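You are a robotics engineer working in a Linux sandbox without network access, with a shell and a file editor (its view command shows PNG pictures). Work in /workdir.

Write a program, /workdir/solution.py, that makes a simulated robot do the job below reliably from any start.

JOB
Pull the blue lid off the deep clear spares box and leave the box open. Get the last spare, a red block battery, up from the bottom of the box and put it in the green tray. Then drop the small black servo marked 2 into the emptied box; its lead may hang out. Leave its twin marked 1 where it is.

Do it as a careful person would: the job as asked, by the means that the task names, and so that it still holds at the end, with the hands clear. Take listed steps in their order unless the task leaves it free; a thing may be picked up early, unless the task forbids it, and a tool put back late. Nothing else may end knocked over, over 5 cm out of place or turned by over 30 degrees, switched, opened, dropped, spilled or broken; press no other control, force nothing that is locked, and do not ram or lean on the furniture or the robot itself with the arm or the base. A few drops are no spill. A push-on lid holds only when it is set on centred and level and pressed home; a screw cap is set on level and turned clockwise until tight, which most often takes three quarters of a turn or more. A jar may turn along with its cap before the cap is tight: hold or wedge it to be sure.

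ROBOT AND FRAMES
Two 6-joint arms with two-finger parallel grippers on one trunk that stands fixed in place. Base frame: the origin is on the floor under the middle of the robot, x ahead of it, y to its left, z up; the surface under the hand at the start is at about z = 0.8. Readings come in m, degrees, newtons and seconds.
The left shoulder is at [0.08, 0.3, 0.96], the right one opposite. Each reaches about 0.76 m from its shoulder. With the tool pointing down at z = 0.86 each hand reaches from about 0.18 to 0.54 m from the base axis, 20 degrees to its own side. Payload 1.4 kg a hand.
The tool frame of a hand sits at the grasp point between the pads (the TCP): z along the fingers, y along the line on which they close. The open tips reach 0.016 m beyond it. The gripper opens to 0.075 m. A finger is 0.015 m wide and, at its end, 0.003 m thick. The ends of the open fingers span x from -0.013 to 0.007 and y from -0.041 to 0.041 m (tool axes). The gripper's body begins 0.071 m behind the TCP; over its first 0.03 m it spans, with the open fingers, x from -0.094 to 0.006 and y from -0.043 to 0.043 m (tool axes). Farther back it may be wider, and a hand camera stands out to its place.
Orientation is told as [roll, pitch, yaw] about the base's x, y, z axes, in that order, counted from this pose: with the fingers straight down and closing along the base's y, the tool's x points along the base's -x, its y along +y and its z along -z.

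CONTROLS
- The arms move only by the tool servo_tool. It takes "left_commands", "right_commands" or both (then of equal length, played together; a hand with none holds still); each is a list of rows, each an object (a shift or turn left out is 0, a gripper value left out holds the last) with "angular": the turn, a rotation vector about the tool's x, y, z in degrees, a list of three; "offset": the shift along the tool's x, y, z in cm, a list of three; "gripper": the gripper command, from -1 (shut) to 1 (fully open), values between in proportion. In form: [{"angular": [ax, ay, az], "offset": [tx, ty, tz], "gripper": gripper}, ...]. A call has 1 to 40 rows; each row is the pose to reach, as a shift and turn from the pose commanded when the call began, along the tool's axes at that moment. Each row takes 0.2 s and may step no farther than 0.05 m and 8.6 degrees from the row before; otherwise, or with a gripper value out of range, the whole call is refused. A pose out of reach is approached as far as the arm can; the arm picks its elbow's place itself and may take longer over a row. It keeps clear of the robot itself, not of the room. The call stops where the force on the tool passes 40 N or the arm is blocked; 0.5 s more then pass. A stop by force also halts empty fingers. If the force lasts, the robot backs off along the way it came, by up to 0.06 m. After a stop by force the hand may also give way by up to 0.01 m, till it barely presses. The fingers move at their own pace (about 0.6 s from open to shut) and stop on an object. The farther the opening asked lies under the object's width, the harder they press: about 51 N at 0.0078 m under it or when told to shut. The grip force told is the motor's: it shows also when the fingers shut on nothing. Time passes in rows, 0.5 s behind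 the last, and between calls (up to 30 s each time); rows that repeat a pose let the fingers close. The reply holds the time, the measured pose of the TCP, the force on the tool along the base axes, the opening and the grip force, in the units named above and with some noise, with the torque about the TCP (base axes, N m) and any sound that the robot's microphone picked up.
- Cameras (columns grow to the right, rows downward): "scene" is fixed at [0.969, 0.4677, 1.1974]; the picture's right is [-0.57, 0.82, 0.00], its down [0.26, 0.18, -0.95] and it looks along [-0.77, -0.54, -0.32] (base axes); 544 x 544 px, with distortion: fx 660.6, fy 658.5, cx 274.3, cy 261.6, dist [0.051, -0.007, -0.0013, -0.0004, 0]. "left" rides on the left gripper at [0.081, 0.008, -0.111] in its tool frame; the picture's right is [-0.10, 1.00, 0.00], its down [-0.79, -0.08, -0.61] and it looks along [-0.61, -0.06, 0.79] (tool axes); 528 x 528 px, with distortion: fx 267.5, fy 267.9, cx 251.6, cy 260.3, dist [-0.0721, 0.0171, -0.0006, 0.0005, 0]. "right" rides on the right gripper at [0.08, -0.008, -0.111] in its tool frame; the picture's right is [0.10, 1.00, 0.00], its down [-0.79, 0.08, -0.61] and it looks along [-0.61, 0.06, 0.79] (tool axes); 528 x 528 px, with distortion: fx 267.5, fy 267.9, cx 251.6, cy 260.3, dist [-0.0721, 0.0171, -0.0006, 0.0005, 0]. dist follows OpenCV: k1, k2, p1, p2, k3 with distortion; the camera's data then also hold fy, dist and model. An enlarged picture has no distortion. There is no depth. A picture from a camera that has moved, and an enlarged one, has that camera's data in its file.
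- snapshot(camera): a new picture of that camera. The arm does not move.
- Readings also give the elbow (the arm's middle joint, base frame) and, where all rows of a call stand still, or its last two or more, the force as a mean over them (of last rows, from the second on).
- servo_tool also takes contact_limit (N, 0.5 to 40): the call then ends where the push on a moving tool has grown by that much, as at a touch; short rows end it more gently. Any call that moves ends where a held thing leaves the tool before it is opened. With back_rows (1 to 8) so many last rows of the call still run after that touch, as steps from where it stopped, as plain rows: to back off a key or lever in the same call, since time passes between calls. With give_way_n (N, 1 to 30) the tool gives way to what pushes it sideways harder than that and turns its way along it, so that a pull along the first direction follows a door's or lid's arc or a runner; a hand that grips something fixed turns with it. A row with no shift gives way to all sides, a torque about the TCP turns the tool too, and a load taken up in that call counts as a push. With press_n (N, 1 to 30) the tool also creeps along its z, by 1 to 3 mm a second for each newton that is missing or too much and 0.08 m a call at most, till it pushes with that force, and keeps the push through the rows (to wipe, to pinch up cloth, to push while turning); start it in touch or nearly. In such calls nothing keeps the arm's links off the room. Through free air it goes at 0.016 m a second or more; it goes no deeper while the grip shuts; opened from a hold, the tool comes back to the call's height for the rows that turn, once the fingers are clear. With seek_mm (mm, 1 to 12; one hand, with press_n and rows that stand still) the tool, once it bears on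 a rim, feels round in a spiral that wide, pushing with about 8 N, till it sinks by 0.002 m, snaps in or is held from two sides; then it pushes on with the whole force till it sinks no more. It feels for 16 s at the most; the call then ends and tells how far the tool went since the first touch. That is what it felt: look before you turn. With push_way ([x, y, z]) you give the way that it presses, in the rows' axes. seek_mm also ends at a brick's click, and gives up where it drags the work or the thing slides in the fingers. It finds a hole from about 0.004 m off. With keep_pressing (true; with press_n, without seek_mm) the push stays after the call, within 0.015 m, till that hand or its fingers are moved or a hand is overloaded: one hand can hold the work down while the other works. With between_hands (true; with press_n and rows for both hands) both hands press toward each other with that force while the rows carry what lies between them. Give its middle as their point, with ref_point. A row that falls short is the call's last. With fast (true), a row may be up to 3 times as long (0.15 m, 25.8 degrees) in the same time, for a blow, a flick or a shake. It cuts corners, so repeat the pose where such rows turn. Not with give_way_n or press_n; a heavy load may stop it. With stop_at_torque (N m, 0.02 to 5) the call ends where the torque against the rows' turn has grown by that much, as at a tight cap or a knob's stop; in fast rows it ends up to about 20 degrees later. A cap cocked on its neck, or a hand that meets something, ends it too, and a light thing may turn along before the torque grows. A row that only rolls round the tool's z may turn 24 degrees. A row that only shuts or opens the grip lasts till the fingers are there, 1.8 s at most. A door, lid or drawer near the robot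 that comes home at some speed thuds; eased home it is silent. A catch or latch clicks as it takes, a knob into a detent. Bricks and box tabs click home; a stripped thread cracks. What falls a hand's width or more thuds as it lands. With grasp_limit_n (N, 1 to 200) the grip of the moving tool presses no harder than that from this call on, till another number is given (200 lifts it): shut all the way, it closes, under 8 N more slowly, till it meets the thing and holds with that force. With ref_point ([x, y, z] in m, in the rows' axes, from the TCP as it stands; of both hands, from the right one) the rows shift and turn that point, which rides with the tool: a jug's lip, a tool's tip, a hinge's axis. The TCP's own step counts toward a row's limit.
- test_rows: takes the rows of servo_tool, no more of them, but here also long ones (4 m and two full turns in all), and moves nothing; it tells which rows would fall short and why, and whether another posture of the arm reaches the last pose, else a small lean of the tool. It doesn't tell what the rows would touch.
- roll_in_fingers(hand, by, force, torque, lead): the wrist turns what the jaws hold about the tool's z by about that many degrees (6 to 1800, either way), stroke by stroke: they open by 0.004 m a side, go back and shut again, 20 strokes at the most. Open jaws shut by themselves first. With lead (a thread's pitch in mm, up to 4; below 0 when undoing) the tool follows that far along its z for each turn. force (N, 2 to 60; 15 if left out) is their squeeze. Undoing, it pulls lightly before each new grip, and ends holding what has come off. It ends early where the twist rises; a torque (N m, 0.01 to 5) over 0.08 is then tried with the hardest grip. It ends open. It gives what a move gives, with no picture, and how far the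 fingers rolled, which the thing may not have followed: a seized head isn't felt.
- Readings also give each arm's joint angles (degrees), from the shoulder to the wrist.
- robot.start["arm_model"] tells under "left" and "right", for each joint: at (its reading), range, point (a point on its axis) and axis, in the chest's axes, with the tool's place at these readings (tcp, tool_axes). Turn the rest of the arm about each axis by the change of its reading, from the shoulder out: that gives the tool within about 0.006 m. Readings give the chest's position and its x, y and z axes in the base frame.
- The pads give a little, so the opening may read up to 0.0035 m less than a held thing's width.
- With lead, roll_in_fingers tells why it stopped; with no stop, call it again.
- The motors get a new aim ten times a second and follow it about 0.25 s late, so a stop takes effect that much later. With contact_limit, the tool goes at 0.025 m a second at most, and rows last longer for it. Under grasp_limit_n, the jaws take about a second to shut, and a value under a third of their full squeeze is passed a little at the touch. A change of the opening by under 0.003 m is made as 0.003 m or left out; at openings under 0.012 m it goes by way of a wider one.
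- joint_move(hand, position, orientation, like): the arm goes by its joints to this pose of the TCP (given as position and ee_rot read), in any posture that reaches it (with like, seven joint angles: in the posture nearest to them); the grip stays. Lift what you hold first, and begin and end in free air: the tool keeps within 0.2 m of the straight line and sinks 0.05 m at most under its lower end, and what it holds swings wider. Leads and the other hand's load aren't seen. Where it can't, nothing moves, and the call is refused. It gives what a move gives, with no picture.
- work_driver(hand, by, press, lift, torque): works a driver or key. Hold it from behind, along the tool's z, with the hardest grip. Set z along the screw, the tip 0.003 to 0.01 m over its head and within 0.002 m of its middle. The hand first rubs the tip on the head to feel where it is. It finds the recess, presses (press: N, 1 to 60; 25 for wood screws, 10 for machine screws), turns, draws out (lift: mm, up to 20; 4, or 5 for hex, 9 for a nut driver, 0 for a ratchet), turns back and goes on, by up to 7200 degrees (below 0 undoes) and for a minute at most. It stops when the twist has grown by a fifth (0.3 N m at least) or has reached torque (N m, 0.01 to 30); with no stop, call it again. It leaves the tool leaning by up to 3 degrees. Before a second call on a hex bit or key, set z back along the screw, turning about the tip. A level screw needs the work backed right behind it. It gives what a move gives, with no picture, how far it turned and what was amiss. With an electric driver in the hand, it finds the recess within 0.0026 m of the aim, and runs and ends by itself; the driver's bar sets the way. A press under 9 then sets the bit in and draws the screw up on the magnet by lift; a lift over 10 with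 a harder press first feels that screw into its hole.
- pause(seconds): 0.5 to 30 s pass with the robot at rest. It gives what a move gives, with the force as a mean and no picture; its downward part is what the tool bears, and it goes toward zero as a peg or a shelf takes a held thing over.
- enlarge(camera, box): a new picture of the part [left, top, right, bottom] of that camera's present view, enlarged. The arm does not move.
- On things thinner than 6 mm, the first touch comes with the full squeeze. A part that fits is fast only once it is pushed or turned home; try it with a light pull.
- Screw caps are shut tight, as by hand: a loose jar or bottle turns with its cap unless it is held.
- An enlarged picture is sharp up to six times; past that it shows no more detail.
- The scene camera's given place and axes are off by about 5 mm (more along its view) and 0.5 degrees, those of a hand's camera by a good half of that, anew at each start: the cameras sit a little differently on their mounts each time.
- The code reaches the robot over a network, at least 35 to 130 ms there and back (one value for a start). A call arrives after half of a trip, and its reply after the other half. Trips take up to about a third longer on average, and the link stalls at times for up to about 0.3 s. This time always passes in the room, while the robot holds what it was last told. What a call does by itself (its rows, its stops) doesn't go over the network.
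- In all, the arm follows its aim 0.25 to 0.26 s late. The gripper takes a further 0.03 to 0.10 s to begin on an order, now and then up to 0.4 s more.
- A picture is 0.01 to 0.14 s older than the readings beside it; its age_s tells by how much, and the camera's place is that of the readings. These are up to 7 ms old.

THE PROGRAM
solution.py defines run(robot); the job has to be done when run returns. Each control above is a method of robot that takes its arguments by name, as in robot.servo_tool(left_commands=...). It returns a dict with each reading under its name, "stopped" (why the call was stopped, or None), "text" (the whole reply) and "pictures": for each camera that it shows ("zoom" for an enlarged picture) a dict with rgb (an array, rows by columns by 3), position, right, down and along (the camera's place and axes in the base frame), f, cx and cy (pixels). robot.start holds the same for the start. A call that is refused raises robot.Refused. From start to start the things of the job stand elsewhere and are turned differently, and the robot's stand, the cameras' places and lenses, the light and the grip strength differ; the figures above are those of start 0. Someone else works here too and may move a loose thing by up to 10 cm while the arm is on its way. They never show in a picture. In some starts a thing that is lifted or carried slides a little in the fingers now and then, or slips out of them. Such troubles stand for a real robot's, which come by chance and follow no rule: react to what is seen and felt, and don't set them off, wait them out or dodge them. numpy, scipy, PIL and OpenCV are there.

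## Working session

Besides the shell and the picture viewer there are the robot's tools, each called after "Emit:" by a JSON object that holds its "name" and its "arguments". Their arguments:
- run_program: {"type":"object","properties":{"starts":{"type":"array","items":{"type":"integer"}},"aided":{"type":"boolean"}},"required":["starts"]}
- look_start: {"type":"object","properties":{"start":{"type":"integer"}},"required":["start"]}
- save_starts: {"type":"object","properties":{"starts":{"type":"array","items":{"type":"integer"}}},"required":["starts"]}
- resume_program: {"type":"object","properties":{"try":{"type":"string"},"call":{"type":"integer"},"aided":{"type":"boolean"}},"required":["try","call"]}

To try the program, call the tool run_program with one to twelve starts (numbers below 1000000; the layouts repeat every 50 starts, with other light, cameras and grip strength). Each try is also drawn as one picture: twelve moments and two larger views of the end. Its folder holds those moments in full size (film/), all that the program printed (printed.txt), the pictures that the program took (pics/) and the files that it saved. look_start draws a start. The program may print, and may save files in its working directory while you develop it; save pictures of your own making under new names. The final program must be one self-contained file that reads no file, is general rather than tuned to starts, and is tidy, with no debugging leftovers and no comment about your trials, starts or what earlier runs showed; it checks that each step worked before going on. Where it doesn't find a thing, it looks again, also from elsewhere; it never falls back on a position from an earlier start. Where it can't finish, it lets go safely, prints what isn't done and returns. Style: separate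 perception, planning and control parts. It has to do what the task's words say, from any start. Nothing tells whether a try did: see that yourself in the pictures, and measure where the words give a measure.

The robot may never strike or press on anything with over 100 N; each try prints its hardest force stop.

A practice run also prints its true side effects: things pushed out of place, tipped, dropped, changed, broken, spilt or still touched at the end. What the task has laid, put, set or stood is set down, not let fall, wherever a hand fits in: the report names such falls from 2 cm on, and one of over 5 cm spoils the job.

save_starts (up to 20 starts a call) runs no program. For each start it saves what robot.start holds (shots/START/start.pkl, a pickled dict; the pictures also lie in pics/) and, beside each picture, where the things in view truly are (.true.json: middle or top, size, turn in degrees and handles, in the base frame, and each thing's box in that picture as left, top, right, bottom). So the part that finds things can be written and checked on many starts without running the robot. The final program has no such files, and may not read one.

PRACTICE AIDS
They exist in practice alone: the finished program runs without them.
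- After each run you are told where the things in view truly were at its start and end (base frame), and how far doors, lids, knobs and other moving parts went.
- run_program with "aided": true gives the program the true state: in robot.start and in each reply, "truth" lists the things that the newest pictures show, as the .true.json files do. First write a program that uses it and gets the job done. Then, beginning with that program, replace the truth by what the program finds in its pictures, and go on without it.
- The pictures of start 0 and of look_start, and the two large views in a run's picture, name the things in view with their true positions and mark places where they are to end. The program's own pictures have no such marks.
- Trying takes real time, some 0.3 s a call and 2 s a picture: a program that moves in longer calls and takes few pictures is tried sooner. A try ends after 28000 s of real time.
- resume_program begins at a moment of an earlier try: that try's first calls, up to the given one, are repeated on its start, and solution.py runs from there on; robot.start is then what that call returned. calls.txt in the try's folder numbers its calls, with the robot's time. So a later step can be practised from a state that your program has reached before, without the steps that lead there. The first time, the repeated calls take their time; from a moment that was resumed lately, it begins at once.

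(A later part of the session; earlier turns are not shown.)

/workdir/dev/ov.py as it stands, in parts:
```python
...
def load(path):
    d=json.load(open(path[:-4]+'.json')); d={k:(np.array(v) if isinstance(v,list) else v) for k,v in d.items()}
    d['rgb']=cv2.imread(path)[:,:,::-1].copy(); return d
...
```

```bash
cd /workdir; cat dev/base.py dev/sil.py dev/core.py
```

```text
import numpy as np, cv2, json, pickle
from scipy.spatial.transform import Rotation as Rot
from scipy.optimize import least_squares
R_DOWN = np.diag([-1.0, 1.0, -1.0])
np.set_printoptions(precision=4, suppress=True, linewidth=160)
def rot_from_rpy(rpy): return Rot.from_euler('xyz', rpy, degrees=True).as_matrix() @ R_DOWN
def rpy_from_rot(R): return Rot.from_matrix(R @ R_DOWN).as_euler('xyz', degrees=True)
def rv(v): return Rot.from_rotvec(v).as_matrix()
def rz(d): return rv([0,0,np.radians(d)])
def ry(d): return rv([0,np.radians(d),0])
def rx(d): return rv([np.radians(d),0,0])
def tool_rot(az, tilt, roll=0): return rz(az) @ ry(-tilt) @ R_DOWN @ rz(roll)
class Kin:
    def __init__(s, start, hand):
        m = start['arm_model'][hand]; c = np.array(start['chest position'])
        s.idx=[0,1,3,4,5,6]
        s.at=np.array(m['at'])[s.idx]; s.rng=np.array(m['range'])[s.idx]
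        s.pt=np.array(m['point'])[s.idx]+c; s.ax=np.array(m['axis'])[s.idx]
        s.ax/=np.linalg.norm(s.ax,axis=1)[:,None]
        s.p0=np.array(m['tcp'])+c; s.R0=Rot.from_matrix(np.array(m['tool_axes']).T).as_matrix()
    def fk(s,q,full=False):
        R=np.eye(3); t=np.zeros(3); P=[];A=[]
        for i in range(6):
            P.append(R@s.pt[i]+t); A.append(R@s.ax[i])
            a=np.radians(q[i]-s.at[i]); k=s.ax[i]
            K=np.array([[0,-k[2],k[1]],[k[2],0,-k[0]],[-k[1],k[0],0]])
            Ri=np.eye(3)+np.sin(a)*K+(1-np.cos(a))*K@K
            t=t+R@(s.pt[i]-Ri@s.pt[i]); R=R@Ri
        p=R@s.p0+t; Rt=R@s.R0
        return (p,Rt,np.array(P),np.array(A)) if full else (p,Rt)
    def ik(s,p,R,q0=None,it=60):
        q=(s.at if q0 is None else np.array(q0,float)).copy()
        lo=s.rng[:,0].copy(); hi=s.rng[:,1]; lo[2]=16
        for _ in range(it):
            pc,Rc,P,A=s.fk(q,True)
            e=np.r_[p-pc,0.2*Rot.from_matrix(R@Rc.T).as_rotvec()]
            if np.linalg.norm(e)<1e-5: break
            J=np.vstack([np.cross(A,pc-P).T,0.2*A.T])
            dq=np.degrees(np.linalg.solve(J.T@J+1e-5*np.eye(6),J.T@e))
            dq*=min(1,15/np.abs(dq).max())
            q=np.clip(q+dq,lo,hi)
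        return q,np.linalg.norm(e)
class Ctl:
    def __init__(s,robot):
        s.r=robot; s.last=robot.start; s.kin={h:Kin(robot.start,h) for h in('left','right')}
        s.cmd={h:s.pose(h) for h in ('left','right')}
    def pose(s,h): return np.array(s.last[h+'_position']),rot_from_rpy(s.last[h+'_ee_rot'])
    def q(s,h): return np.array(s.last[h+'_joint angles'])[[0,1,3,4,5,6]]
    def rows(s,h,p,R,step=0.04,ang=7.5,grip=None,hold=0,n=None):
        p0,R0=s.cmd[h]; d=R0.T@(p-p0); w=Rot.from_matrix(R0.T@R).as_rotvec(degrees=True)
        n=n or int(max(1,np.ceil(np.linalg.norm(d)/step),np.ceil(np.linalg.norm(w)/ang)))
        out=[{'offset':(d*100*min(i,n)/n).tolist(),'angular':(w*min(i,n)/n).tolist()} for i in range(1,n+1+hold)]
        if grip is not None:
            for o in out:o['gripper']=grip
        return out
    def go(s,h,p=None,R=None,step=0.04,ang=7.5,grip=None,hold=0,quiet=False,**kw):
        p=s.cmd[h][0] if p is None else np.array(p,float); R=s.cmd[h][1] if R is None else R
        s.last=s.r.servo_tool(**{h+'_commands':s.rows(h,p,R,step,ang,grip,hold)},**kw)
        s.cmd[h]=(p,R) if not s.last['stopped'] else s.pose(h)
        if not quiet: s.show(h,p,R)
        return s.last
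    def show(s,h,p=None,R=None):
        pm,Rm=s.pose(h); L=s.last
        e='' if p is None else f"err {np.round((pm-p)*1000,1)} {np.round(Rot.from_matrix(Rm@R.T).as_rotvec(degrees=True),1)}"
        print(f"t={L['time']:.1f} {h} p={pm} {e} F={L[h+'_force']} T={L[h+'_wrist_torque']} op={L[h+'_opening']} gf={L[h+'_gripper_force']} q={s.q(h)} stop={L['stopped']}")
    def jm(s,h,p,R,like=None):
        kw={} if like is None else {'like':[float(x) for x in np.insert(like,2,0)]}
        s.last=s.r.joint_move(hand=h,position=[float(x) for x in p],orientation=rpy_from_rot(R).tolist(),**kw)
        s.cmd[h]=(np.array(p,float),R); s.show(h,np.array(p),R)
def truth(res,name):
    T=res['truth']; T=T['things'] if isinstance(T,dict) else T
    for t in T:
        if t['name']==name and 'centre' in t: return t
def project(pic,P):
    P=np.atleast_2d(P)-pic['position']; x=P@pic['right']; y=P@pic['down']; z=P@pic['along']
    x=x/z;y=y/z; d=pic.get('dist')
    if d is not None:
        r2=x*x+y*y; k=1+d[0]*r2+d[1]*r2*r2
        x,y=x*k+2*d[2]*x*y+d[3]*(r2+2*x*x),y*k+d[2]*(r2+2*y*y)+2*d[3]*x*y
    return np.c_[pic['f']*x+pic['cx'],pic.get('fy',pic['f'])*y+pic['cy']]
from scipy import ndimage
def Kmat(pic): return np.array([[pic['f'],0,pic['cx']],[0,pic.get('fy',pic['f']),pic['cy']],[0,0,1.0]])
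def undist(pic,uv):
    d=pic.get('dist'); d=np.zeros(5) if d is None else np.array(d,float)
    return cv2.undistortPointsIter(np.array(uv,float).reshape(-1,1,2),Kmat(pic),d,None,None,(3,20,1e-8)).reshape(-1,2)
def campose(pic):
    return np.array(pic['position'],float),Rot.from_matrix(np.array([pic['right'],pic['down'],pic['along']]).T).as_matrix()
def ring(a,b,r,z,n=8):
    t=np.linspace(0,np.pi/2,n); out=[]
    for k,(sx,sy) in enumerate([(1,1),(-1,1),(-1,-1),(1,-1)]):
        out.append(np.c_[sx*(a-r)+r*np.cos(t+k*np.pi/2),sy*(b-r)+r*np.sin(t+k*np.pi/2),np.full(n,z)])
    return np.vstack(out)
def lid_model(r=0.026,e=0.004,a=0.085,b=0.049,z0=0.051,z1=0.068):
    return np.vstack([ring(a,b,r,z0)]+[ring(a-e*(1-np.cos(t)),b-e*(1-np.cos(t)),r-e*(1-np.cos(t)),z1-e+e*np.sin(t)) for t in np.radians([0,30,60,90])])
def tray_model(r=0.008,i=0.002):
    return np.vstack([ring(.075,.05,r,0.0215),ring(.075-i,.05-i,r,0.0)])
def hull_dist(P2,obs):
    H=cv2.convexHull(P2.astype(np.float32),returnPoints=False).ravel(); A=P2[H]; E=np.roll(A,-1,0)-A
    N=np.c_[E[:,1],-E[:,0]]/np.maximum(np.linalg.norm(E,axis=1),1e-12)[:,None]
    if np.sum(N*(A-A.mean(0)))<0:N=-N
    return (obs@N.T-np.sum(A*N,1)).max(1)
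def edge_points(pic,mask,score,blocked=None,step=3):
    cs,_=cv2.findContours(mask.astype(np.uint8),cv2.RETR_EXTERNAL,cv2.CHAIN_APPROX_NONE)
    c=max(cs,key=len)[:,0].astype(float); cs=ndimage.gaussian_filter1d(c,2.5,axis=0,mode='wrap')
    t=np.roll(cs,-1,0)-np.roll(cs,1,0); n=np.c_[t[:,1],-t[:,0]]/np.maximum(np.linalg.norm(t,axis=1),1e-9)[:,None]
    if np.sum(n*(cs-cs.mean(0)))<0:n=-n
    cs,n=cs[::step],n[::step]; s=np.arange(-4,4.01,0.5)
    S=cs[:,None]+s[None,:,None]*n[:,None]; h,w=mask.shape
    prof=ndimage.map_coordinates(score,[S[...,1],S[...,0]],order=1,mode='nearest')
    g=np.maximum(-np.diff(prof,axis=1),0)**2; sm=(s[1:]+s[:-1])/2
    off=(g*sm).sum(1)/np.maximum(g.sum(1),1e-9); P=cs+n*off[:,None]
    out=cs+4*n
    ok=(out.min(1)>1)&(out[:,0]<w-2)&(out[:,1]<h-2)
    if blocked is not None:
        o=np.clip(out.round().astype(int),0,h-1); ok&=~blocked[o[:,1],o[:,0]]
    return P[ok]
def biggest(mask):
    n,l,st,_=cv2.connectedComponentsWithStats(mask.astype(np.uint8))
    if n<2: return None
    return l==1+np.argmax(st[1:,4])
def outline(pic,kind):
    rgb=pic['rgb']; hsv=cv2.cvtColor(cv2.GaussianBlur(rgb,(0,0),0.8),cv2.COLOR_RGB2HSV); f=rgb.astype(np.float32)
    if kind=='lid': m=(hsv[...,0]>100)&(hsv[...,0]<120)&(hsv[...,1]>70)&(hsv[...,2]>22); sc=f[...,2]-f[...,0]
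    else: m=(hsv[...,0]>50)&(hsv[...,0]<88)&(hsv[...,1]>70)&(hsv[...,2]>15); sc=f[...,1]-f[...,0]
    m=biggest(cv2.morphologyEx(m.astype(np.uint8),cv2.MORPH_OPEN,np.ones((3,3))))
    if m is None or m.sum()<1500: return None
    dark=(hsv[...,2]<70)&(hsv[...,1]<60)
    return edge_points(pic,m,sc,dark)
def place(M,x,y,yaw): return M@rz(yaw).T+[x,y,0.8]
def to_cam(P,c,R):
    Q=(P-c)@R; return Q[:,:2]/np.maximum(Q[:,2:],0.01)
def mount_nom(h):
    s=1 if h=='left' else -1
    along=np.array([-0.6091,-0.0596*s,0.7908]); right=np.array([-0.0975*s,0.9952,0]); along/=np.linalg.norm(along); right-=along*(right@along); right/=np.linalg.norm(right)
    return np.array([0.080,0.0077*s,-0.1118]),np.c_[right,np.cross(along,right),along]
def withpose(pic,c,R): return dict(pic,position=c,right=R[:,0],down=R[:,1],along=R[:,2])
def tip_edges(side,half):
    P=[[0.007,0.0075,-0.014],[0.007,0.0028,0.013],[0.007,0,0.013],[-0.0035,0,0.013],[-0.0345,0,-0.014]]
    P=np.array(P); P[:,1]=side*(P[:,1]+half); return P
def calib_mount(pic,h,half=0.0375):
    c,R=mount_nom(h); V=cv2.GaussianBlur(np.log(pic['rgb'].max(2).astype(np.float32)+15),(0,0),0.7)
    gx=cv2.Sobel(V,cv2.CV_32F,1,0)/8; gy=cv2.Sobel(V,cv2.CV_32F,0,1)/8; t=np.zeros(3)
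    for span,step in((20,1.0),(2,0.2),(0.6,0.1)):
        pt=withpose(pic,c+t,R); want=[];scores=[]
        for side in(-1,1):
            U=project(pt,tip_edges(side,half)); pts=[];nrm=[]
            for a,b in zip(U[:-1],U[1:]):
                L=np.linalg.norm(b-a); k=int(np.ceil(L/1.0)); n=np.array([b[1]-a[1],a[0]-b[0]])/L*(-side)
                pts.append(a+(b-a)*((np.arange(k)+.5)/k)[:,None]); nrm.append(np.tile(n*L/k,(k,1)))
            pts=np.vstack(pts);nrm=np.vstack(nrm); s=np.arange(-span,span+1e-6,step); D=np.stack(np.meshgrid(s,s),-1).reshape(-1,2)
            S=(pts[None]+D[:,None]).astype(np.float32)
            g=ndimage.map_coordinates(gx,[S[...,1],S[...,0]],order=1)*nrm[:,0]+ndimage.map_coordinates(gy,[S[...,1],S[...,0]],order=1)*nrm[:,1]
            sc=np.tanh(g/0.3).mean(1); i=sc.argmax(); scores.append(sc[i]); want.append(U[2]+D[i])
        tips=np.array([tip_edges(s,half)[2] for s in(-1,1)])
        r=least_squares(lambda x:(project(withpose(pic,c+x,R),tips)-want).ravel(),t,x_scale=.001); t=r.x
    return t,min(scores),np.abs(r.fun).max()
LID=lid_model(.03,.003); TRAY=tray_model()
class Belief:
    def __init__(s):
        s.x=np.zeros(0); s.P=np.zeros((0,0)); s.ix={}
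    def set(s,name,mean,sd):
        n=len(mean)
        if name not in s.ix:
            s.ix[name]=np.arange(len(s.x),len(s.x)+n); s.x=np.r_[s.x,np.zeros(n)]; s.P=np.pad(s.P,(0,n))
        i=s.ix[name]; s.x[i]=mean; s.P[i,:]=0; s.P[:,i]=0; s.P[np.ix_(i,i)]=np.diag(np.square(sd)) if np.ndim(sd)==1 else sd
    def __getitem__(s,n): return s.x[s.ix[n]].copy()
    def fade(s,name,keep,sd):
        i=s.ix[name]; s.x[i]*=keep; s.P[i,:]*=keep; s.P[:,i]*=keep; s.P[i,i]+=(1-keep**2)*np.square(sd)
    def update(s,names,fn,commit=True):
        i=np.concatenate([s.ix[n] for n in names]); cuts=np.cumsum([len(s.ix[n]) for n in names])[:-1]
        m=s.x[i]; S=s.P[np.ix_(i,i)]; L=np.linalg.cholesky(S+1e-14*np.eye(len(i))); u=np.zeros(len(i))
        f=lambda u:fn(*np.split(m+L@u,cuts))
        for scale in(30,8,3,1.2,0.8,0.8,0.8):
            r=f(u); J=np.array([(f(u+1e-3*e)-r)/1e-3 for e in np.eye(len(u))]).T
            w=1/(1+(r/scale)**2)*min(1,14/len(r))/0.4**2*(0.8/scale)
            H=J.T@(J*w[:,None])+np.eye(len(u)); u=u-np.linalg.solve(H,J.T@(w*r)+u)
        r=f(u); K=s.P[:,i]@np.linalg.inv(S+1e-14*np.eye(len(i)))
        if commit: s.x=s.x+K@(L@u); s.P=s.P+K@(L@np.linalg.inv(H)@L.T-S)@K.T
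        return np.median(np.abs(r)),float(u@u)
SLACK=np.array([.25,.25,.25,.25,.25,.25])
BAND=np.array([.22,.8,.45,.35,.35,.38])
class Arm:
    def __init__(s,rig,h):
        s.rig=rig; s.h=h; s.kin=Kin(rig.robot.start,h); s.cm,s.Rm=mount_nom(h); s.cm=s.cm+calib_mount(rig.robot.start['pictures'][h],h)[0]
        C=np.diag(np.square([1.0,1.0,1.2,1.2,2.0,4.0])); v=np.array([0,3.0,-4,4,0,0]); C+=np.outer(v,v)
        rig.b.set(h,np.zeros(6),C); rig.b.set(h+'_e',np.zeros(6),SLACK); s.qlook=s.q; s.cmd=s.read; s.band=np.array([BAND,BAND])
    @property
    def read(s): L=s.rig.last; return np.array(L[s.h+'_position']),rot_from_rpy(L[s.h+'_ee_rot'])
    @property
    def q(s):
        q=np.array(s.rig.last[s.h+'_joint angles'])[[0,1,3,4,5,6]]; p,R=s.read; pc,Rc,P,A=s.kin.fk(q,True)
        J=np.vstack([np.radians(np.cross(A,pc-P).T)/0.0001,A.T/0.15,np.eye(6)/0.15]); e=np.r_[(p-pc)/0.0001,Rot.from_matrix(R@Rc.T).as_rotvec(degrees=True)/0.15,np.zeros(6)]
        return q+np.linalg.lstsq(J,e,rcond=None)[0]
    @property
    def off(s): return s.rig.b[s.h]+s.rig.b[s.h+'_e']
    @property
    def pose(s): return s.kin.fk(s.q+s.off)
    def cam(s,q): p,R=s.kin.fk(q); return p+R@s.cm,R@s.Rm
    def truepic(s,pic): return withpose(pic,*s.cam(s.q+s.off))
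    def rows(s,p,R,step,ang,hold,grip,n=None):
        p0,R0=s.pose; w=Rot.from_matrix(R0.T@R).as_rotvec(); q=s.q+s.off
        n=n or int(max(1,np.ceil(np.linalg.norm(p-p0)/step),np.ceil(np.degrees(np.linalg.norm(w))/ang)))
        pc,Rc=s.cmd; rows=[]; Q=[q]
        for i in range(1,n+1):
            q,e=s.kin.ik(p0+(p-p0)*i/n,R0@rv(w*i/n),q); Q.append(q)
        if e>1e-3: print('  unreachable',e,q)
        at=Q[0].copy(); sg=np.zeros(6)
        for i in range(1,n+1):
            d=Q[i]-at; mv=np.abs(d)>0.04; sg=np.where(mv,np.sign(d),sg); at=np.where(mv,Q[i],at)
            c=Q[i]-s.off+np.where(sg>0,s.band[0],s.band[1])*sg
            pr,Rr=s.kin.fk(c)
            rows.append({'offset':(Rc.T@(pr-pc)*100).tolist(),'angular':Rot.from_matrix(Rc.T@Rr).as_rotvec(degrees=True).tolist()})
            if grip is not None: rows[-1]['gripper']=grip
        out=[]; o=np.zeros(3); a=np.zeros(3)
        for r in rows:
            o2,a2=np.array(r['offset']),np.array(r['angular']); k=int(np.ceil(max(np.linalg.norm(o2-o)/4.5,np.linalg.norm(a2-a)/8,1e-6)))
            out+=[dict(r,offset=(o+(o2-o)*j/k).tolist(),angular=(a+(a2-a)*j/k).tolist()) for j in range(1,k+1)]; o,a=o2,a2
        rows=out
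        return rows+[rows[-1]]*hold,(pr,Rr),c,sg
    def go(s,p=None,R=None,step=0.03,ang=6,hold=0,grip=None,fix=0,tol=0.0012,keep=False,quiet=False,**kw):
        p=s.pose[0] if p is None else np.array(p,float); R=s.pose[1] if R is None else R
        for k in range(fix+1):
            rows,cmd,c,sg=s.rows(p,R,step,ang,hold,grip); q0=s.q
            s.rig.last=s.rig.robot.servo_tool(**{s.h+'_commands':rows},**kw)
            s.cmd=s.read if s.rig.last['stopped'] else cmd
            if not s.rig.last['stopped'] and np.linalg.norm(s.pose[0]-p)<.005:
                lag=np.clip((c-s.q)*sg,0,2*BAND)
                for j in range(6):
                    if sg[j]: i=int(sg[j]<0); s.band[i,j]+=0.3*(lag[j]-s.band[i,j])
            if not quiet: s.show(p,R)
            if s.rig.last['stopped'] or np.linalg.norm(s.pose[0]-p)<tol: break
        return s.rig.last
    def shift(s,d,n=None,hold=0,grip=None,rot=(0,0,0),**kw):
        pc,Rc=s.cmd; d=np.array(d,float); n=n or int(max(1,np.ceil(np.linalg.norm(d)/0.01))); w=Rc.T@np.array(rot,float)
        rows=[{'offset':(Rc.T@d*100*min(i,n)/n).tolist(),'angular':(w*min(i,n)/n).tolist()} for i in range(1,n+hold+1)]
        if grip is not None:
            for r in rows:r['gripper']=grip
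        s.rig.last=s.rig.robot.servo_tool(**{s.h+'_commands':rows},**kw)
        s.cmd=s.read if s.rig.last['stopped'] else (pc+d,Rc@rv(np.radians(w))); s.show()
    def grip(s,g,**kw): s.shift([0,0,0],n=1,hold=3,grip=g,**kw)
    def show(s,p=None,R=None):
        pm,Rm=s.pose; L=s.rig.last; h=s.h
        e='' if p is None else f"e={np.round((pm-p)*1000,1)}{np.round(Rot.from_matrix(Rm@R.T).as_rotvec(degrees=True),1)}"
        snd=[l for l in L['text'].split('\n') if 'sound' in l or 'hear' in l]
        print(f"{L['time']:.1f} {h[0]} {pm} {e} F={L[h+'_force']} op={L[h+'_opening']} gf={L[h+'_gripper_force']} q={s.q.round(0)} {(L['stopped'] or '')[:90]} {snd or ''}")
    def snap(s): return s.rig.robot.snapshot(camera=s.h)['pictures'][s.h]
    def look(s,kinds=('lid','tray'),commit=True):
        s.rig.last=s.rig.robot.pause(seconds=0.5); pic=s.snap(); b=s.rig.b; q=s.q
        b.fade(s.h+'_e',np.exp(-np.linalg.norm(q-s.qlook)/60)*0.9,SLACK); s.qlook=q
        for kind in kinds:
            o=outline(pic,kind); M={'lid':LID,'tray':TRAY}[kind]
            if o is None or len(o)<25: continue
            o=undist(pic,o)
            if kind not in b.ix: s.rig.first(kind,o,*s.cam(q+s.off))
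            r=b.update([s.h,s.h+'_e',kind],lambda d,e,y:hull_dist(to_cam(place(M,*y),*s.cam(q+d+e)),o)*267,commit)
            print('  look',s.h,kind,len(o),np.round(r,2),b[kind],b[s.h].round(1),b[s.h+'_e'].round(2))
        return pic
class Rig:
    def __init__(s,robot):
        s.robot=robot; s.last=robot.start; s.b=Belief(); s.b.set('scene',np.zeros(6),np.array([.005]*3+[.008]*3))
        s.L=Arm(s,'left'); s.R=Arm(s,'right')
    def first(s,kind,o,c,R):
        d=np.c_[o,np.ones(len(o))]@R.T; z={'lid':.86,'tray':.812}[kind]; P=c+d*((z-c[2])/d[:,2])[:,None]
        (x,y),(w,h),a=cv2.minAreaRect(P[:,:2].astype(np.float32)); s.b.set(kind,[x,y,a if w>h else a+90],np.array([.05,.05,30]))
    def scene(s,pic=None,kinds=('lid','tray')):
        pic=pic or s.robot.start['pictures']['scene']; c,R=campose(pic)
        for kind in kinds:
            o=undist(pic,outline(pic,kind)); M={'lid':LID,'tray':TRAY}[kind]
            if kind not in s.b.ix: s.first(kind,o,c,R)
            r=s.b.update(['scene',kind],lambda d,y:hull_dist(to_cam(place(M,*y),c+d[:3],rv(d[3:])@R),o)*pic['f'])
            print('  scene',kind,np.round(r,2),s.b[kind])
    def zoom(s,P,half=0.13):
        sc=s.robot.start['pictures']['scene']; u,w=project(sc,np.array(P))[0]; k=int(half*sc['f']/np.linalg.norm(P-sc['position']))
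        l=int(np.clip(u-k,0,544-2*k)); t=int(np.clip(w-k,0,544-2*k)); return s.robot.enlarge(camera='scene',box=[l,t,l+2*k,t+2*k])['pictures']['zoom']
def aim(tgt,az,tilt,dist,roll=0):
    R=tool_rot(az,tilt,roll); d=R@(np.array([-0.61,0,0.79])+0.35*np.array([0.79,0,0.61])); d/=np.linalg.norm(d)
    return np.array(tgt)-d*dist-R@[0.081,0,-0.111],R
def g_of(w): return float(np.clip(w/0.0375-1,-1,1))
```

```bash
cd /workdir; cat dev/e8.py; cat dev/t1.py; cat dev/ov.py; cat dev/mont.py; cat dev/omap.py
```

```text
def loosen(g,kind,sd):
    i=g.b.ix[kind]; g.b.P[i,i]+=np.square(sd)
def frame(g):
    x,y,yaw=g.b['lid']; yaw=(yaw)%180-90; return np.array([x,y,0]),rz(yaw),yaw
def run(robot):
    g=Rig(robot); g.scene(); A=g.R; B=g.L
    x,y,_=g.b['lid']
    def tr():
        r=g.zoom(np.array([x,y,0.85]),.11); r=robot.snapshot(camera='right'); print('   true lid',truth(r,'lid')['centre'],truth(r,'spares box') and truth(r,'spares box')['centre'])
    B.go([0.36,0.30,0.96],tool_rot(0,5),quiet=True); B.go(*aim([x,y,.86],-45,30,.30),quiet=True); B.look()
    B.go(*aim([x,y+.04,.86],-80,40,.25),quiet=True); B.look()
    A.go([0.36,-0.30,0.96],tool_rot(0,5),quiet=True); A.go(*aim([x,y-.08,.86],0,10,.25),quiet=True); A.look()
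    C,F,yaw=frame(g); R=tool_rot(-90+yaw,-36)
    A.go(C+F@[0,-0.11,0.93],R,quiet=True); A.look()
    A.go(C+F@[0,-0.10,0.83],R,fix=1); A.look()
    C,F,yaw=frame(g)
    R=tool_rot(-90+yaw,48); P=C+F@[-0.043,-0.005,0]
    B.go(P+F@[0,0.03,0.915],R,grip=g_of(0.03)); B.look()
    C,F,yaw=frame(g); P=C+F@[-0.043,-0.005,0]
    B.go(P+[0,0,0.89],R,fix=2)
    B.go(P+[0,0,0.870],R,step=.003)
    B.grip(-1); loosen(g,'lid',[.003,.003,2]); A.look()
    C,F,yaw=frame(g); R=tool_rot(-90+yaw,-36)
    A.go(C+F@[0,-0.088,0.818],R,fix=2)
    for u in(.078,.07,.064,.058): A.go(C+F@[0,-u,0.818],R,step=.003)
    tr(); A.grip(-1); tr()
    p,R=B.pose
    for k in range(3):
        for i in range(14):
            B.shift([0,0,0.004],n=2)
            if 'pop' in g.last['text'] or g.last['left_opening']<.004: break
        tr()
        if g.last['left_opening']>.004: break
        B.grip(g_of(.03)); loosen(g,'lid',[.003,.003,2]); B.go(B.pose[0]+[0,0.01,.02],R,quiet=True); A.look(); C,F,yaw=frame(g); P=C+F@[-0.043,-0.005,0]
        B.go(P+[0,0,0.89],R,fix=2,quiet=True); B.go(P+[0,0,0.870],R,step=.003); B.grip(-1)
    B.shift([0,0,0.03],n=6); tr()
exec(open('/workdir/src/1_geometry.py').read())
import pickle,sys
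sys.path.insert(0,'dev'); import base
rng=np.random.default_rng(0)
for s in (0,2,13,21):
  S=pickle.load(open(f'shots/{s}/start.pkl','rb'))
  for h in('left','right'):
    K=Kinematics(S,h); O=base.Kin(S,h)
    Q=np.array([0,40,80,20,90,0])+rng.uniform(-1,1,(200,6))*[60,40,55,60,50,110]
    p,R=K.forward(Q); e=[(np.linalg.norm(O.fk(q)[0]-pp),np.linalg.norm(rotation_vector(O.fk(q)[1]@RR.T))) for q,pp,RR in zip(Q,p,R)]
    print(s,h,np.max(e,0),np.abs(K.solve((p,R))-Q).max(),K.lengths,K.zero,K.cross,K.shoulder,K.base)
    pic=S['pictures'][h]; p0,R0=K.start_pose; print('    ',R0.T@(pic['position']-p0),(R0.T@np.c_[pic['right'],pic['down'],pic['along']]).T.ravel())
import sys; sys.path.insert(0,'/workdir/dev')
from base import *
def load(path):
    d=json.load(open(path[:-4]+'.json')); d={k:(np.array(v) if isinstance(v,list) else v) for k,v in d.items()}
    d['rgb']=cv2.imread(path)[:,:,::-1].copy(); return d
def boxpts(c,s,yaw):
    return np.array([c+rz(yaw)@(np.array(s)/2*[a,b,d]) for a in(-1,1) for b in(-1,1) for d in(-1,1)])
def draw(im,pic,c,s,yaw,k=1,col=(0,255,255)):
    P=project(pic,boxpts(np.array(c),s,yaw))*k
    for i in range(8):
        for b in(1,2,4):
            if i&b==0: cv2.line(im,tuple(int(x) for x in P[i]),tuple(int(x) for x in P[i|b]),col,1,cv2.LINE_AA)
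if __name__=='__main__':
    ims=[]
    for f in ['007_right','011_right','015_right','018_left']:
        pic=load(f'runs/005_start0/pics/{f}.png'); im=cv2.resize(pic['rgb'][:,:,::-1],None,fx=1.5,fy=1.5)
        print({k:v for k,v in pic.items() if k!='rgb'})
        for c,s,y in [([.38,-.15,.859],[.17,.098,.017],-90),([.561,.087,.807],[.14,.068,.014],-84),([.635,.048,.806],[.032,.028,.012],-39),([.386,.12,.811],[.15,.1,.022],52),([.565,-.175,.804],[.05,.034,.008],-102)]:
            if (np.array(c)-pic['position'])@pic['along']>0.08: draw(im,pic,c,s,y,1.5)
        ims.append(im)
    cv2.imwrite('tmp/m.png',np.vstack([np.hstack(ims[:2]),np.hstack(ims[2:])]))
import sys,cv2,numpy as np,os
def mont(files,out,cols=3,size=544):
    ims=[]
    for f in files:
        im=cv2.imread(f); im=cv2.resize(im,(size,size),interpolation=cv2.INTER_AREA if im.shape[0]>size else cv2.INTER_CUBIC)
        cv2.putText(im,os.path.basename(f)[:-4],(5,18),0,0.55,(0,255,255),2); ims.append(im)
    while len(ims)%cols: ims.append(np.zeros_like(ims[0]))
    cv2.imwrite(out,np.vstack([np.hstack(ims[i:i+cols]) for i in range(0,len(ims),cols)]))
if __name__=='__main__': mont(sys.argv[3:],'/workdir/tmp/m.png',int(sys.argv[1]),int(sys.argv[2]))
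import sys; sys.path.insert(0,'/workdir/dev')
from ov import *
exec(open('/workdir/dev/sil.py').read())
def withpose(pic,c,R): return dict(pic,position=c,right=R[:,0],down=R[:,1],along=R[:,2])
def ortho(pic,x0,y0,nx,ny,res,z=0.802):
    X,Y=np.meshgrid(x0-np.arange(nx)*res,y0-np.arange(ny)*res,indexing='ij')
    P=np.c_[X.ravel(),Y.ravel(),np.full(X.size,z)]
    Q=(P-pic['position']); d=Q@pic['along']; bad=(d<0.02)|(np.abs(Q@pic['right'])>1.3*d)|(np.abs(Q@pic['down'])>1.3*d)
    U=project(pic,P).astype(np.float32); U[bad]=-10
    return cv2.remap(pic['rgb'],U[:,0].reshape(nx,ny),U[:,1].reshape(nx,ny),cv2.INTER_CUBIC)
if __name__=='__main__':
    ims=[]
    for s in (30,2):
        d=pickle.load(open(f'shots/{s}/start.pkl','rb')); pic=d['pictures']['scene']
        T={t['name']:t for t in json.load(open(f'shots/{s}/pics/000_scene.true.json'))['things'] if 'centre' in t}
        S=np.array(T['number two micro servo']['centre'])
        im=ortho(pic,S[0]+0.12,S[1]+0.15,750,800,0.0004)[:,:,::-1].copy()
        for k in range(-3,4):
            cv2.line(im,(375+125*k,0),(375+125*k,750),(255,255,0),1); cv2.line(im,(0,300+125*k),(800,300+125*k),(255,255,0),1)
        ims.append(im)
    cv2.imwrite('tmp/m.png',np.hstack(ims))
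```

View /workdir/start0/pics/000_scene.png

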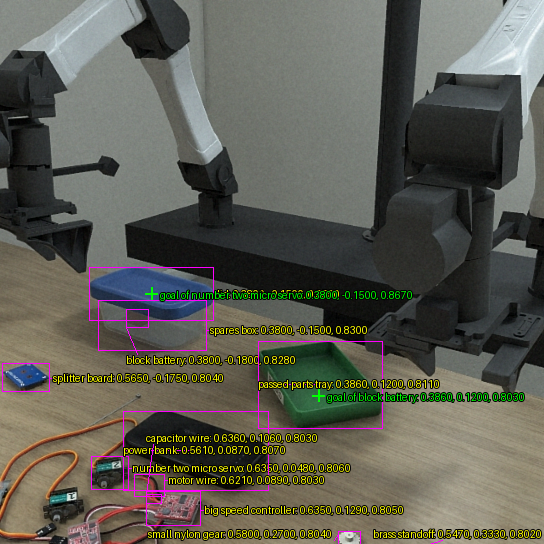

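```bash
cd /workdir; python3 -c "
import pickle,json
S=pickle.load(open('shots/0/start.pkl','rb'))
for h in('left','right'):
    print(h); 
    for k,v in S['arm_model'][h].items(): print(k,v)
print([k for k in S])
print(json.dumps(json.load(open('shots/0/pics/000_scene.true.json')))[:3500])
"; ls runs/016_start0 runs/016_start0/pics; cat runs/016_start0/printed.txt | cut -c1-220 | head -70
```

```text
left
at [0.27, 26.48, 0.0, 93.33, 59.53, 90.4, -0.31]
range [[-148.0, 173.0], [-88.0, 118.0], [0.0, 0.0], [2.0, 175.0], [-88.0, 88.0], [2.0, 178.0], [-118.0, 118.0]]
point [[0.06, 0.3, -0.0409], [0.08, 0.2999, 0.0], [0.08, 0.2999, 0.0], [0.1977, 0.2993, 0.2363], [0.4401, 0.2982, 0.1666], [0.4805, 0.298, 0.093], [0.4414, 0.2985, 0.0573]]
axis [[0.0, 0.0, -1.0], [0.0047, 1.0, 0.0], [0.0, 0.0, 0.0], [0.0047, 1.0, 0.0], [0.0047, 1.0, 0.0], [0.9999, -0.0047, 0.0115], [-0.0115, -0.007, 0.9999]]
slides [False, False, False, False, False, False, False]
tcp [0.3989, 0.2998, -0.0742]
tool_axes [[-0.9999, 0.0102, -0.0114], [0.0101, 0.9999, 0.0071], [0.0115, 0.007, -0.9999]]
right
at [-0.26, 26.72, 0.0, 93.35, 59.9, 90.31, -0.41]
range [[-148.0, 173.0], [-88.0, 118.0], [0.0, 0.0], [2.0, 175.0], [-88.0, 88.0], [2.0, 178.0], [-118.0, 118.0]]
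point [[0.06, -0.3, -0.0409], [0.08, -0.3001, 0.0], [0.08, -0.3001, 0.0], [0.1987, -0.3006, 0.2358], [0.4408, -0.3017, 0.165], [0.4803, -0.3019, 0.091], [0.4408, -0.3019, 0.0557]]
axis [[0.0, 0.0, 1.0], [0.0046, 1.0, 0.0], [0.0, 0.0, 0.0], [0.0046, 1.0, 0.0], [0.0046, 1.0, 0.0], [-1.0, 0.0046, -0.0005], [0.0005, -0.0055, -1.0]]
slides [False, False, False, False, False, False, False]
tcp [0.3969, -0.3028, -0.0753]
tool_axes [[-1.0, -0.0026, -0.0005], [-0.0026, 1.0, -0.0055], [0.0005, -0.0055, -1.0]]
['stopped', 'text', 'time', 'left_position', 'left_ee_rot', 'left_force', 'left_wrist_torque', 'left_opening', 'left_gripper_force', 'left_joint angles', 'left_elbow', 'right_position', 'right_ee_rot', 'right_force', 'right_wrist_torque', 'right_opening', 'right_gripper_force', 'right_joint angles', 'right_elbow', 'chest position', 'chest axes', 'pictures', 'arm_model']
{"time_s": 0.0, "things": [{"name": "spares box", "centre": [0.38, -0.15, 0.83], "size": [0.162, 0.09, 0.061], "yaw": -90.0, "tilt": 0, "foot_top_z": [0.8, 0.861], "box": [98, 300, 206, 350]}, {"name": "block battery", "centre": [0.38, -0.18, 0.828], "size": [0.026, 0.018, 0.048], "yaw": -90.0, "tilt": 0, "foot_top_z": [0.804, 0.852], "box": [126, 309, 148, 327]}, {"name": "passed parts tray", "top": [0.386, 0.12, 0.803], "size": [0.136, 0.086], "yaw": 52.0}, {"name": "number two micro servo", "centre": [0.635, 0.048, 0.806], "size": [0.032, 0.012, 0.028], "yaw": -39.0, "tilt": 90, "foot_top_z": [0.8, 0.812], "box": [91, 456, 128, 489]}, {"name": "lid", "centre": [0.38, -0.15, 0.859], "size": [0.17, 0.098, 0.017], "yaw": -90.0, "tilt": 0, "foot_top_z": [0.851, 0.868], "box": [89, 267, 213, 320]}, {"name": "brass standoff", "centre": [0.547, 0.333, 0.802], "size": [0.026, 0.005, 0.005], "yaw": -50.0, "tilt": 0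, "foot_top_z": [0.8, 0.805], "box": [429, 544, 455, 547]}, {"name": "wire offcut", "centre": [0.55, -0.361, 0.801], "size": [0.034, 0.01, 0.003], "yaw": -80.0, "tilt": 0, "foot_top_z": [0.8, 0.802]}, {"name": "passed parts tray", "centre": [0.386, 0.12, 0.811], "size": [0.15, 0.1, 0.022], "yaw": 52.0, "tilt": 0, "foot_top_z": [0.8, 0.822], "box": [258, 341, 382, 428]}, {"name": "small nylon gear", "centre": [0.58, 0.27, 0.804], "size": [0.018, 0.018, 0.008], "yaw": -90.0, "tilt": 0, "foot_top_z": [0.8, 0.808], "box": [338, 531, 360, 546]}, {"name": "wire offcut", "centre": [0.585, -0.381, 0.801], "size": [0.034, 0.01, 0.003], "yaw": -30.0, "tilt": 0, "foot_top_z": [0.8, 0.802]}, {"name": "splitter board", "centre": [0.565, -0.175, 0.804], "size": [0.05, 0.034, 0.008], "yaw": -102.0, "tilt": 0, "foot_top_z": [0.8, 0.808], "box": [2, 363, 49, 391]}, {"name": "splitter board", "centre": [0.64, -0.25, 0.804], "size": [0.05, 0.034, 0.008], "yaw": -82.0, "tilt": 0, "foot_top_z": [0.8, 0.808]}, {"name": "power bank", "centre": [0.561, 0.087, 0.807], "size": [0.14, 0.068, 0.014], "yaw": -84.0, "tilt": 0, "foot_top_z": [0.8, 0.814], "box": [123, 411, 268, 490]}, {"name": "big speed controller", "centre": [0.635, 0.129, 0.805], "size": [0.037, 0.03, 0.009], "yaw": -63.0, "tilt": 0, "foot_top_z": [0.8, 0.809], "box": [146, 491, 200, 525]}, {"name": "motor wire", "centre": [0.621, 0.089, 0.803], "corners": [[0.63, 0.113, 0.806], [0.63, 0.113, 0.806], [0.615, 0.072, 0.801], [0.621, 0.066, 0.802]], "top_z": 0.806, "box": [134, 474, 164, 496]}, {"name": "capacitor wire", "centre": [0.636, 0.106, 0.803], "corners": [[0.637, 0.116, 0.805], [0.637, 0.116, 0.805], [0.635, 0.096, 0.803], [0.635, 0.096, 0.803]], "top_z": 0.805, "box": [146, 494, 161, 503]}]}
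runs/016_start0:
calls.txt
film
film.png
pics
printed.txt
solution.py

runs/016_start0/pics:
000_left.json
000_left.png
000_right.json
000_right.png
000_scene.json
000_scene.png
005_left.json
005_left.png
008_left.json
008_left.png
013_right.json
013_right.png
017_right.json
017_right.png
021_right.json
021_right.png
025_left.json
025_left.png
031_right.json
031_right.png
038_zoom.json
038_zoom.png
039_right.json
039_right.png
041_zoom.json
041_zoom.png
042_right.json
042_right.png
055_zoom.json
055_zoom.png
056_right.json
056_right.png
059_zoom.json
059_zoom.png
060_right.json
060_right.png
  scene lid [0.09 0.9 ] [ 0.3718 -0.159  89.9963]
  scene tray [0.23 0.64] [ 0.3747  0.1122 52.4735]
  look left lid 112 [0.13 5.34] [ 0.3734 -0.1605 90.0019] [ 0.1  4.6 -5.1  6.8  2.6  0.1] [0.01 0.01 0.03 0.04 0.04 0.  ]
  look left lid 116 [0.08 2.97] [ 0.3713 -0.1577 89.8908] [ 0.3  3.7 -3.5  6.3  2.5  0. ] [ 0.17  0.04  0.11  0.11 -0.08  0.02]
  look right lid 165 [0.09 7.34] [ 0.3765 -0.1547 90.3536] [-1.1 -3.5  3.3 -2.1  0.2  4.2] [-0.07 -0.07  0.01  0.05  0.    0.02]
  look right tray 28 [0.27 4.13] [ 0.3814  0.116  53.061 ] [-0.9 -3.   2.4 -1.2  0.7  4.6] [-0.06 -0.07  0.    0.05  0.01  0.02]
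  look right lid 168 [ 0.19 14.73] [ 0.3841 -0.153  90.3237] [-0.9 -1.   0.4 -1.3  0.7  4.2] [-0.1   0.1  -0.12 -0.18  0.17 -0.22]
20.1 r [ 0.3782 -0.2558  0.8278] e=[ 0.9  0.  -2.2][-0.1 -0.1  0.1] F=[0.0, -0.8, 2.5] op=0.0749 gf=0.0 q=[-15.  33. 114.  45.  55.  67.]  
21.0 r [ 0.3764 -0.2562  0.8285] e=[-0.9 -0.4 -1.5][-0.   0.5 -0.1] F=[1.8, -2.1, -2.3] op=0.0749 gf=0.1 q=[-15.  33. 114.  46.  55.  67.]  
  look right lid 192 [0.21 1.57] [ 0.3855 -0.1529 90.3569] [-1.  -0.3 -0.3 -0.9  0.6  4.1] [-0.04  0.14 -0.1  -0.15  0.07 -0.17]
23.8 l [ 0.3415 -0.1267  0.9151] e=[-0.9  1.4  0.1][ 0.3 -0.1  0.2] F=[-5.4, 6.8, 0.1] op=0.03 gf=0.1 q=[ 51.  24.  97.  11.  60. -28.]  
  look left lid 205 [0.18 6.38] [ 0.3846 -0.1522 90.5187] [-1.5  4.6 -5.1  7.4  2.  -0.9] [-0.13 -0.06  0.18  0.27 -0.04 -0.04]
26.1 l [ 0.3421 -0.1577  0.8902] e=[ 0.5 -0.1  0.2][ 0.1 -0.  -0. ] F=[-1.4, 3.8, 1.4] op=0.03 gf=0.0 q=[ 54.  31.  93.   8.  61. -26.]  
28.1 l [ 0.3437 -0.1618  0.8773] e=[ 2.1 -4.3  7.3][-1.4 -0.6 -0.2] F=[1.1, -0.7, 3.7] op=0.03 gf=0.1 q=[ 54.  32.  95.   3.  61. -26.]  
29.8 l [ 0.3437 -0.1614  0.8774]  F=[-0.7, 2.6, 2.4] op=0.0106 gf=50.6 q=[ 54.  32.  95.   3.  60. -26.]  
  look right lid 180 [0.19 0.62] [ 0.3859 -0.1523 90.4733] [-0.9 -0.2 -0.3 -0.9  0.6  4. ] [-0.04  0.17 -0.07 -0.14  0.02 -0.19]
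31.9 r [ 0.3857 -0.2403  0.8182] e=[-0.9  0.   0.2][-0.1 -0.1  0. ] F=[-0.4, -0.3, 2.6] op=0.0749 gf=0.0 q=[-12.  34. 115.  42.  55.  70.]  
33.4 r [ 0.3873 -0.2332  0.8177] e=[ 0.8 -2.9 -0.3][-0.1  0.1  0. ] F=[2.9, -2.0, -1.2] op=0.0749 gf=0.1 q=[-10.  34. 115.  41.  54.  72.]  
34.8 r [ 0.3852 -0.2233  0.8179] e=[-1.3 -1.  -0.1][-0.2  0.1  0.1] F=[3.2, -2.4, -1.4] op=0.0749 gf=0.0 q=[ -9.  33. 117.  39.  54.  73.]  
36.0 r [ 0.3873 -0.2177  0.8179] e=[ 0.9 -1.3 -0.1][-0.1 -0.1 -0.2] F=[3.3, -2.1, -1.4] op=0.0749 gf=0.0 q=[ -8.  33. 117.  38.  54.  75.]  
37.3 r [ 0.388  -0.2126  0.8177] e=[ 1.6 -2.3 -0.3][-0.2 -0.5 -0.5] F=[0.9, -1.4, -0.7] op=0.0749 gf=0.1 q=[ -7.  33. 118.  36.  54.  76.]  
   true lid [0.381, -0.15, 0.859] [0.381, -0.15, 0.83]
39.2 r [ 0.3879 -0.2126  0.8179]  F=[1.3, -3.4, -0.3] op=0.0737 gf=46.7 q=[ -7.  33. 118.  36.  54.  76.]  
   true lid [0.381, -0.15, 0.859] [0.381, -0.15, 0.83]
40.5 l [ 0.3439 -0.1616  0.8776]  F=[-2.3, 3.0, 1.9] op=0.0106 gf=51.5 q=[ 54.  32.  95.   3.  60. -26.]  
41.5 l [ 0.3436 -0.1615  0.8781]  F=[-1.4, 1.4, 0.4] op=0.0106 gf=51.2 q=[ 54.  32.  95.   3.  60. -26.]  
42.7 l [ 0.343  -0.1615  0.8786]  F=[2.4, -2.1, 0.2] op=0.0106 gf=51.3 q=[ 54.  32.  95.   4.  60. -26.]  
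43.8 l [ 0.3425 -0.1615  0.8787]  F=[-0.7, 0.0, -1.0] op=0.0106 gf=50.5 q=[ 54.  32.  94.   4.  60. -26.]  
44.8 l [ 0.3422 -0.1606  0.8793]  F=[-0.2, -0.1, -3.8] op=0.0106 gf=50.9 q=[ 54.  32.  94.   4.  61. -26.]  
45.9 l [ 0.3412 -0.1598  0.8799]  F=[-1.0, 2.1, -2.5] op=0.0106 gf=50.9 q=[ 54.  32.  94.   5.  61. -26.]  
46.9 l [ 0.3413 -0.1585  0.8816]  F=[-2.9, 3.3, -3.9] op=0.0106 gf=51.4 q=[ 54.  32.  93.   7.  61. -26.]  
48.0 l [ 0.3407 -0.1578  0.8834]  F=[0.9, -1.7, -5.9] op=0.0106 gf=51.1 q=[ 54.  32.  93.   8.  61. -26.]  
49.0 l [ 0.34   -0.1577  0.8836]  F=[0.6, -0.7, -4.0] op=0.0106 gf=50.3 q=[ 54.  32.  93.   8.  61. -26.]  
50.1 l [ 0.3397 -0.1574  0.8917]  F=[-0.5, 1.5, -4.0] op=0.0106 gf=51.3 q=[ 54.  31.  92.   9.  61. -26.]  ['heard: pop']
   true lid [0.378, -0.144, 0.87] [0.377, -0.144, 0.833]
52.2 l [ 0.3379 -0.1539  0.9204]  F=[0.7, -0.2, -4.0] op=0.0106 gf=50.9 q=[ 54.  29.  88.  17.  61. -26.]  
   true lid [0.375, -0.141, 0.898] [0.378, -0.144, 0.832]
```

```bash
cd /workdir; ls runs/017_start2/pics/*.png | tr '\n' ' '; python3 dev/mont.py 3 528 runs/016_start0/pics/025_left.png runs/016_start0/pics/021_right.png runs/016_start0/pics/059_zoom.png runs/016_start0/pics/060_right.png runs/017_start2/pics/013_zoom.png runs/017_start2/pics/012_left.png; cat dev/e9.py
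```

```text
runs/017_start2/pics/000_left.png runs/017_start2/pics/000_right.png runs/017_start2/pics/000_scene.png runs/017_start2/pics/005_left.png runs/017_start2/pics/008_left.png runs/017_start2/pics/012_left.png runs/017_start2/pics/013_zoom.png runs/017_start2/pics/014_zoom.png runs/017_start2/pics/017_left.png runs/017_start2/pics/018_zoom.png runs/017_start2/pics/019_zoom.png def run(robot):
    g=Rig(robot); rng=np.random.default_rng(1); log=[]
    arms=[g.L,g.R]
    def both(Q,n,hold=0):
        kw={}
        before=[a.q for a in arms]
        for a,q in zip(arms,Q):
            pc,Rc=a.cmd; q0=a.kin.ik(pc,Rc,a.q)[0]; rows=[]
            for i in range(1,n+1+hold):
                pr,Rr=a.kin.fk(q0+(q-q0)*min(i,n)/n)
                rows.append({'offset':(Rc.T@(pr-pc)*100).tolist(),'angular':Rot.from_matrix(Rc.T@Rr).as_rotvec(degrees=True).tolist()})
            kw[a.h+'_commands']=rows; a.cmd=(pr,Rr)
        g.last=robot.servo_tool(**kw)
        for a,q,b in zip(arms,Q,before): log.append((a.h,b,q.copy(),a.q,np.array(g.last[a.h+'_joint angles'])[[0,1,3,4,5,6]],g.last[a.h+'_force'],n,hold))
        if g.last['stopped']: print(g.last['stopped'])
    for base,n in(([0,20,95,50,90,0],8),([0,50,55,20,90,0],14)):
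        Q=[np.array(base,float),np.array(base,float)]; both(Q,n)
        for k in range(30):
            s=[3,1,0.3][k%3]
            Q=[np.clip(q+rng.normal(0,s,6),np.array(base)-5,np.array(base)+5) for q in Q]; both(Q,3)
            if k%5==0: both(Q,1,4)
    pickle.dump(log,open('log.pkl','wb'))
```

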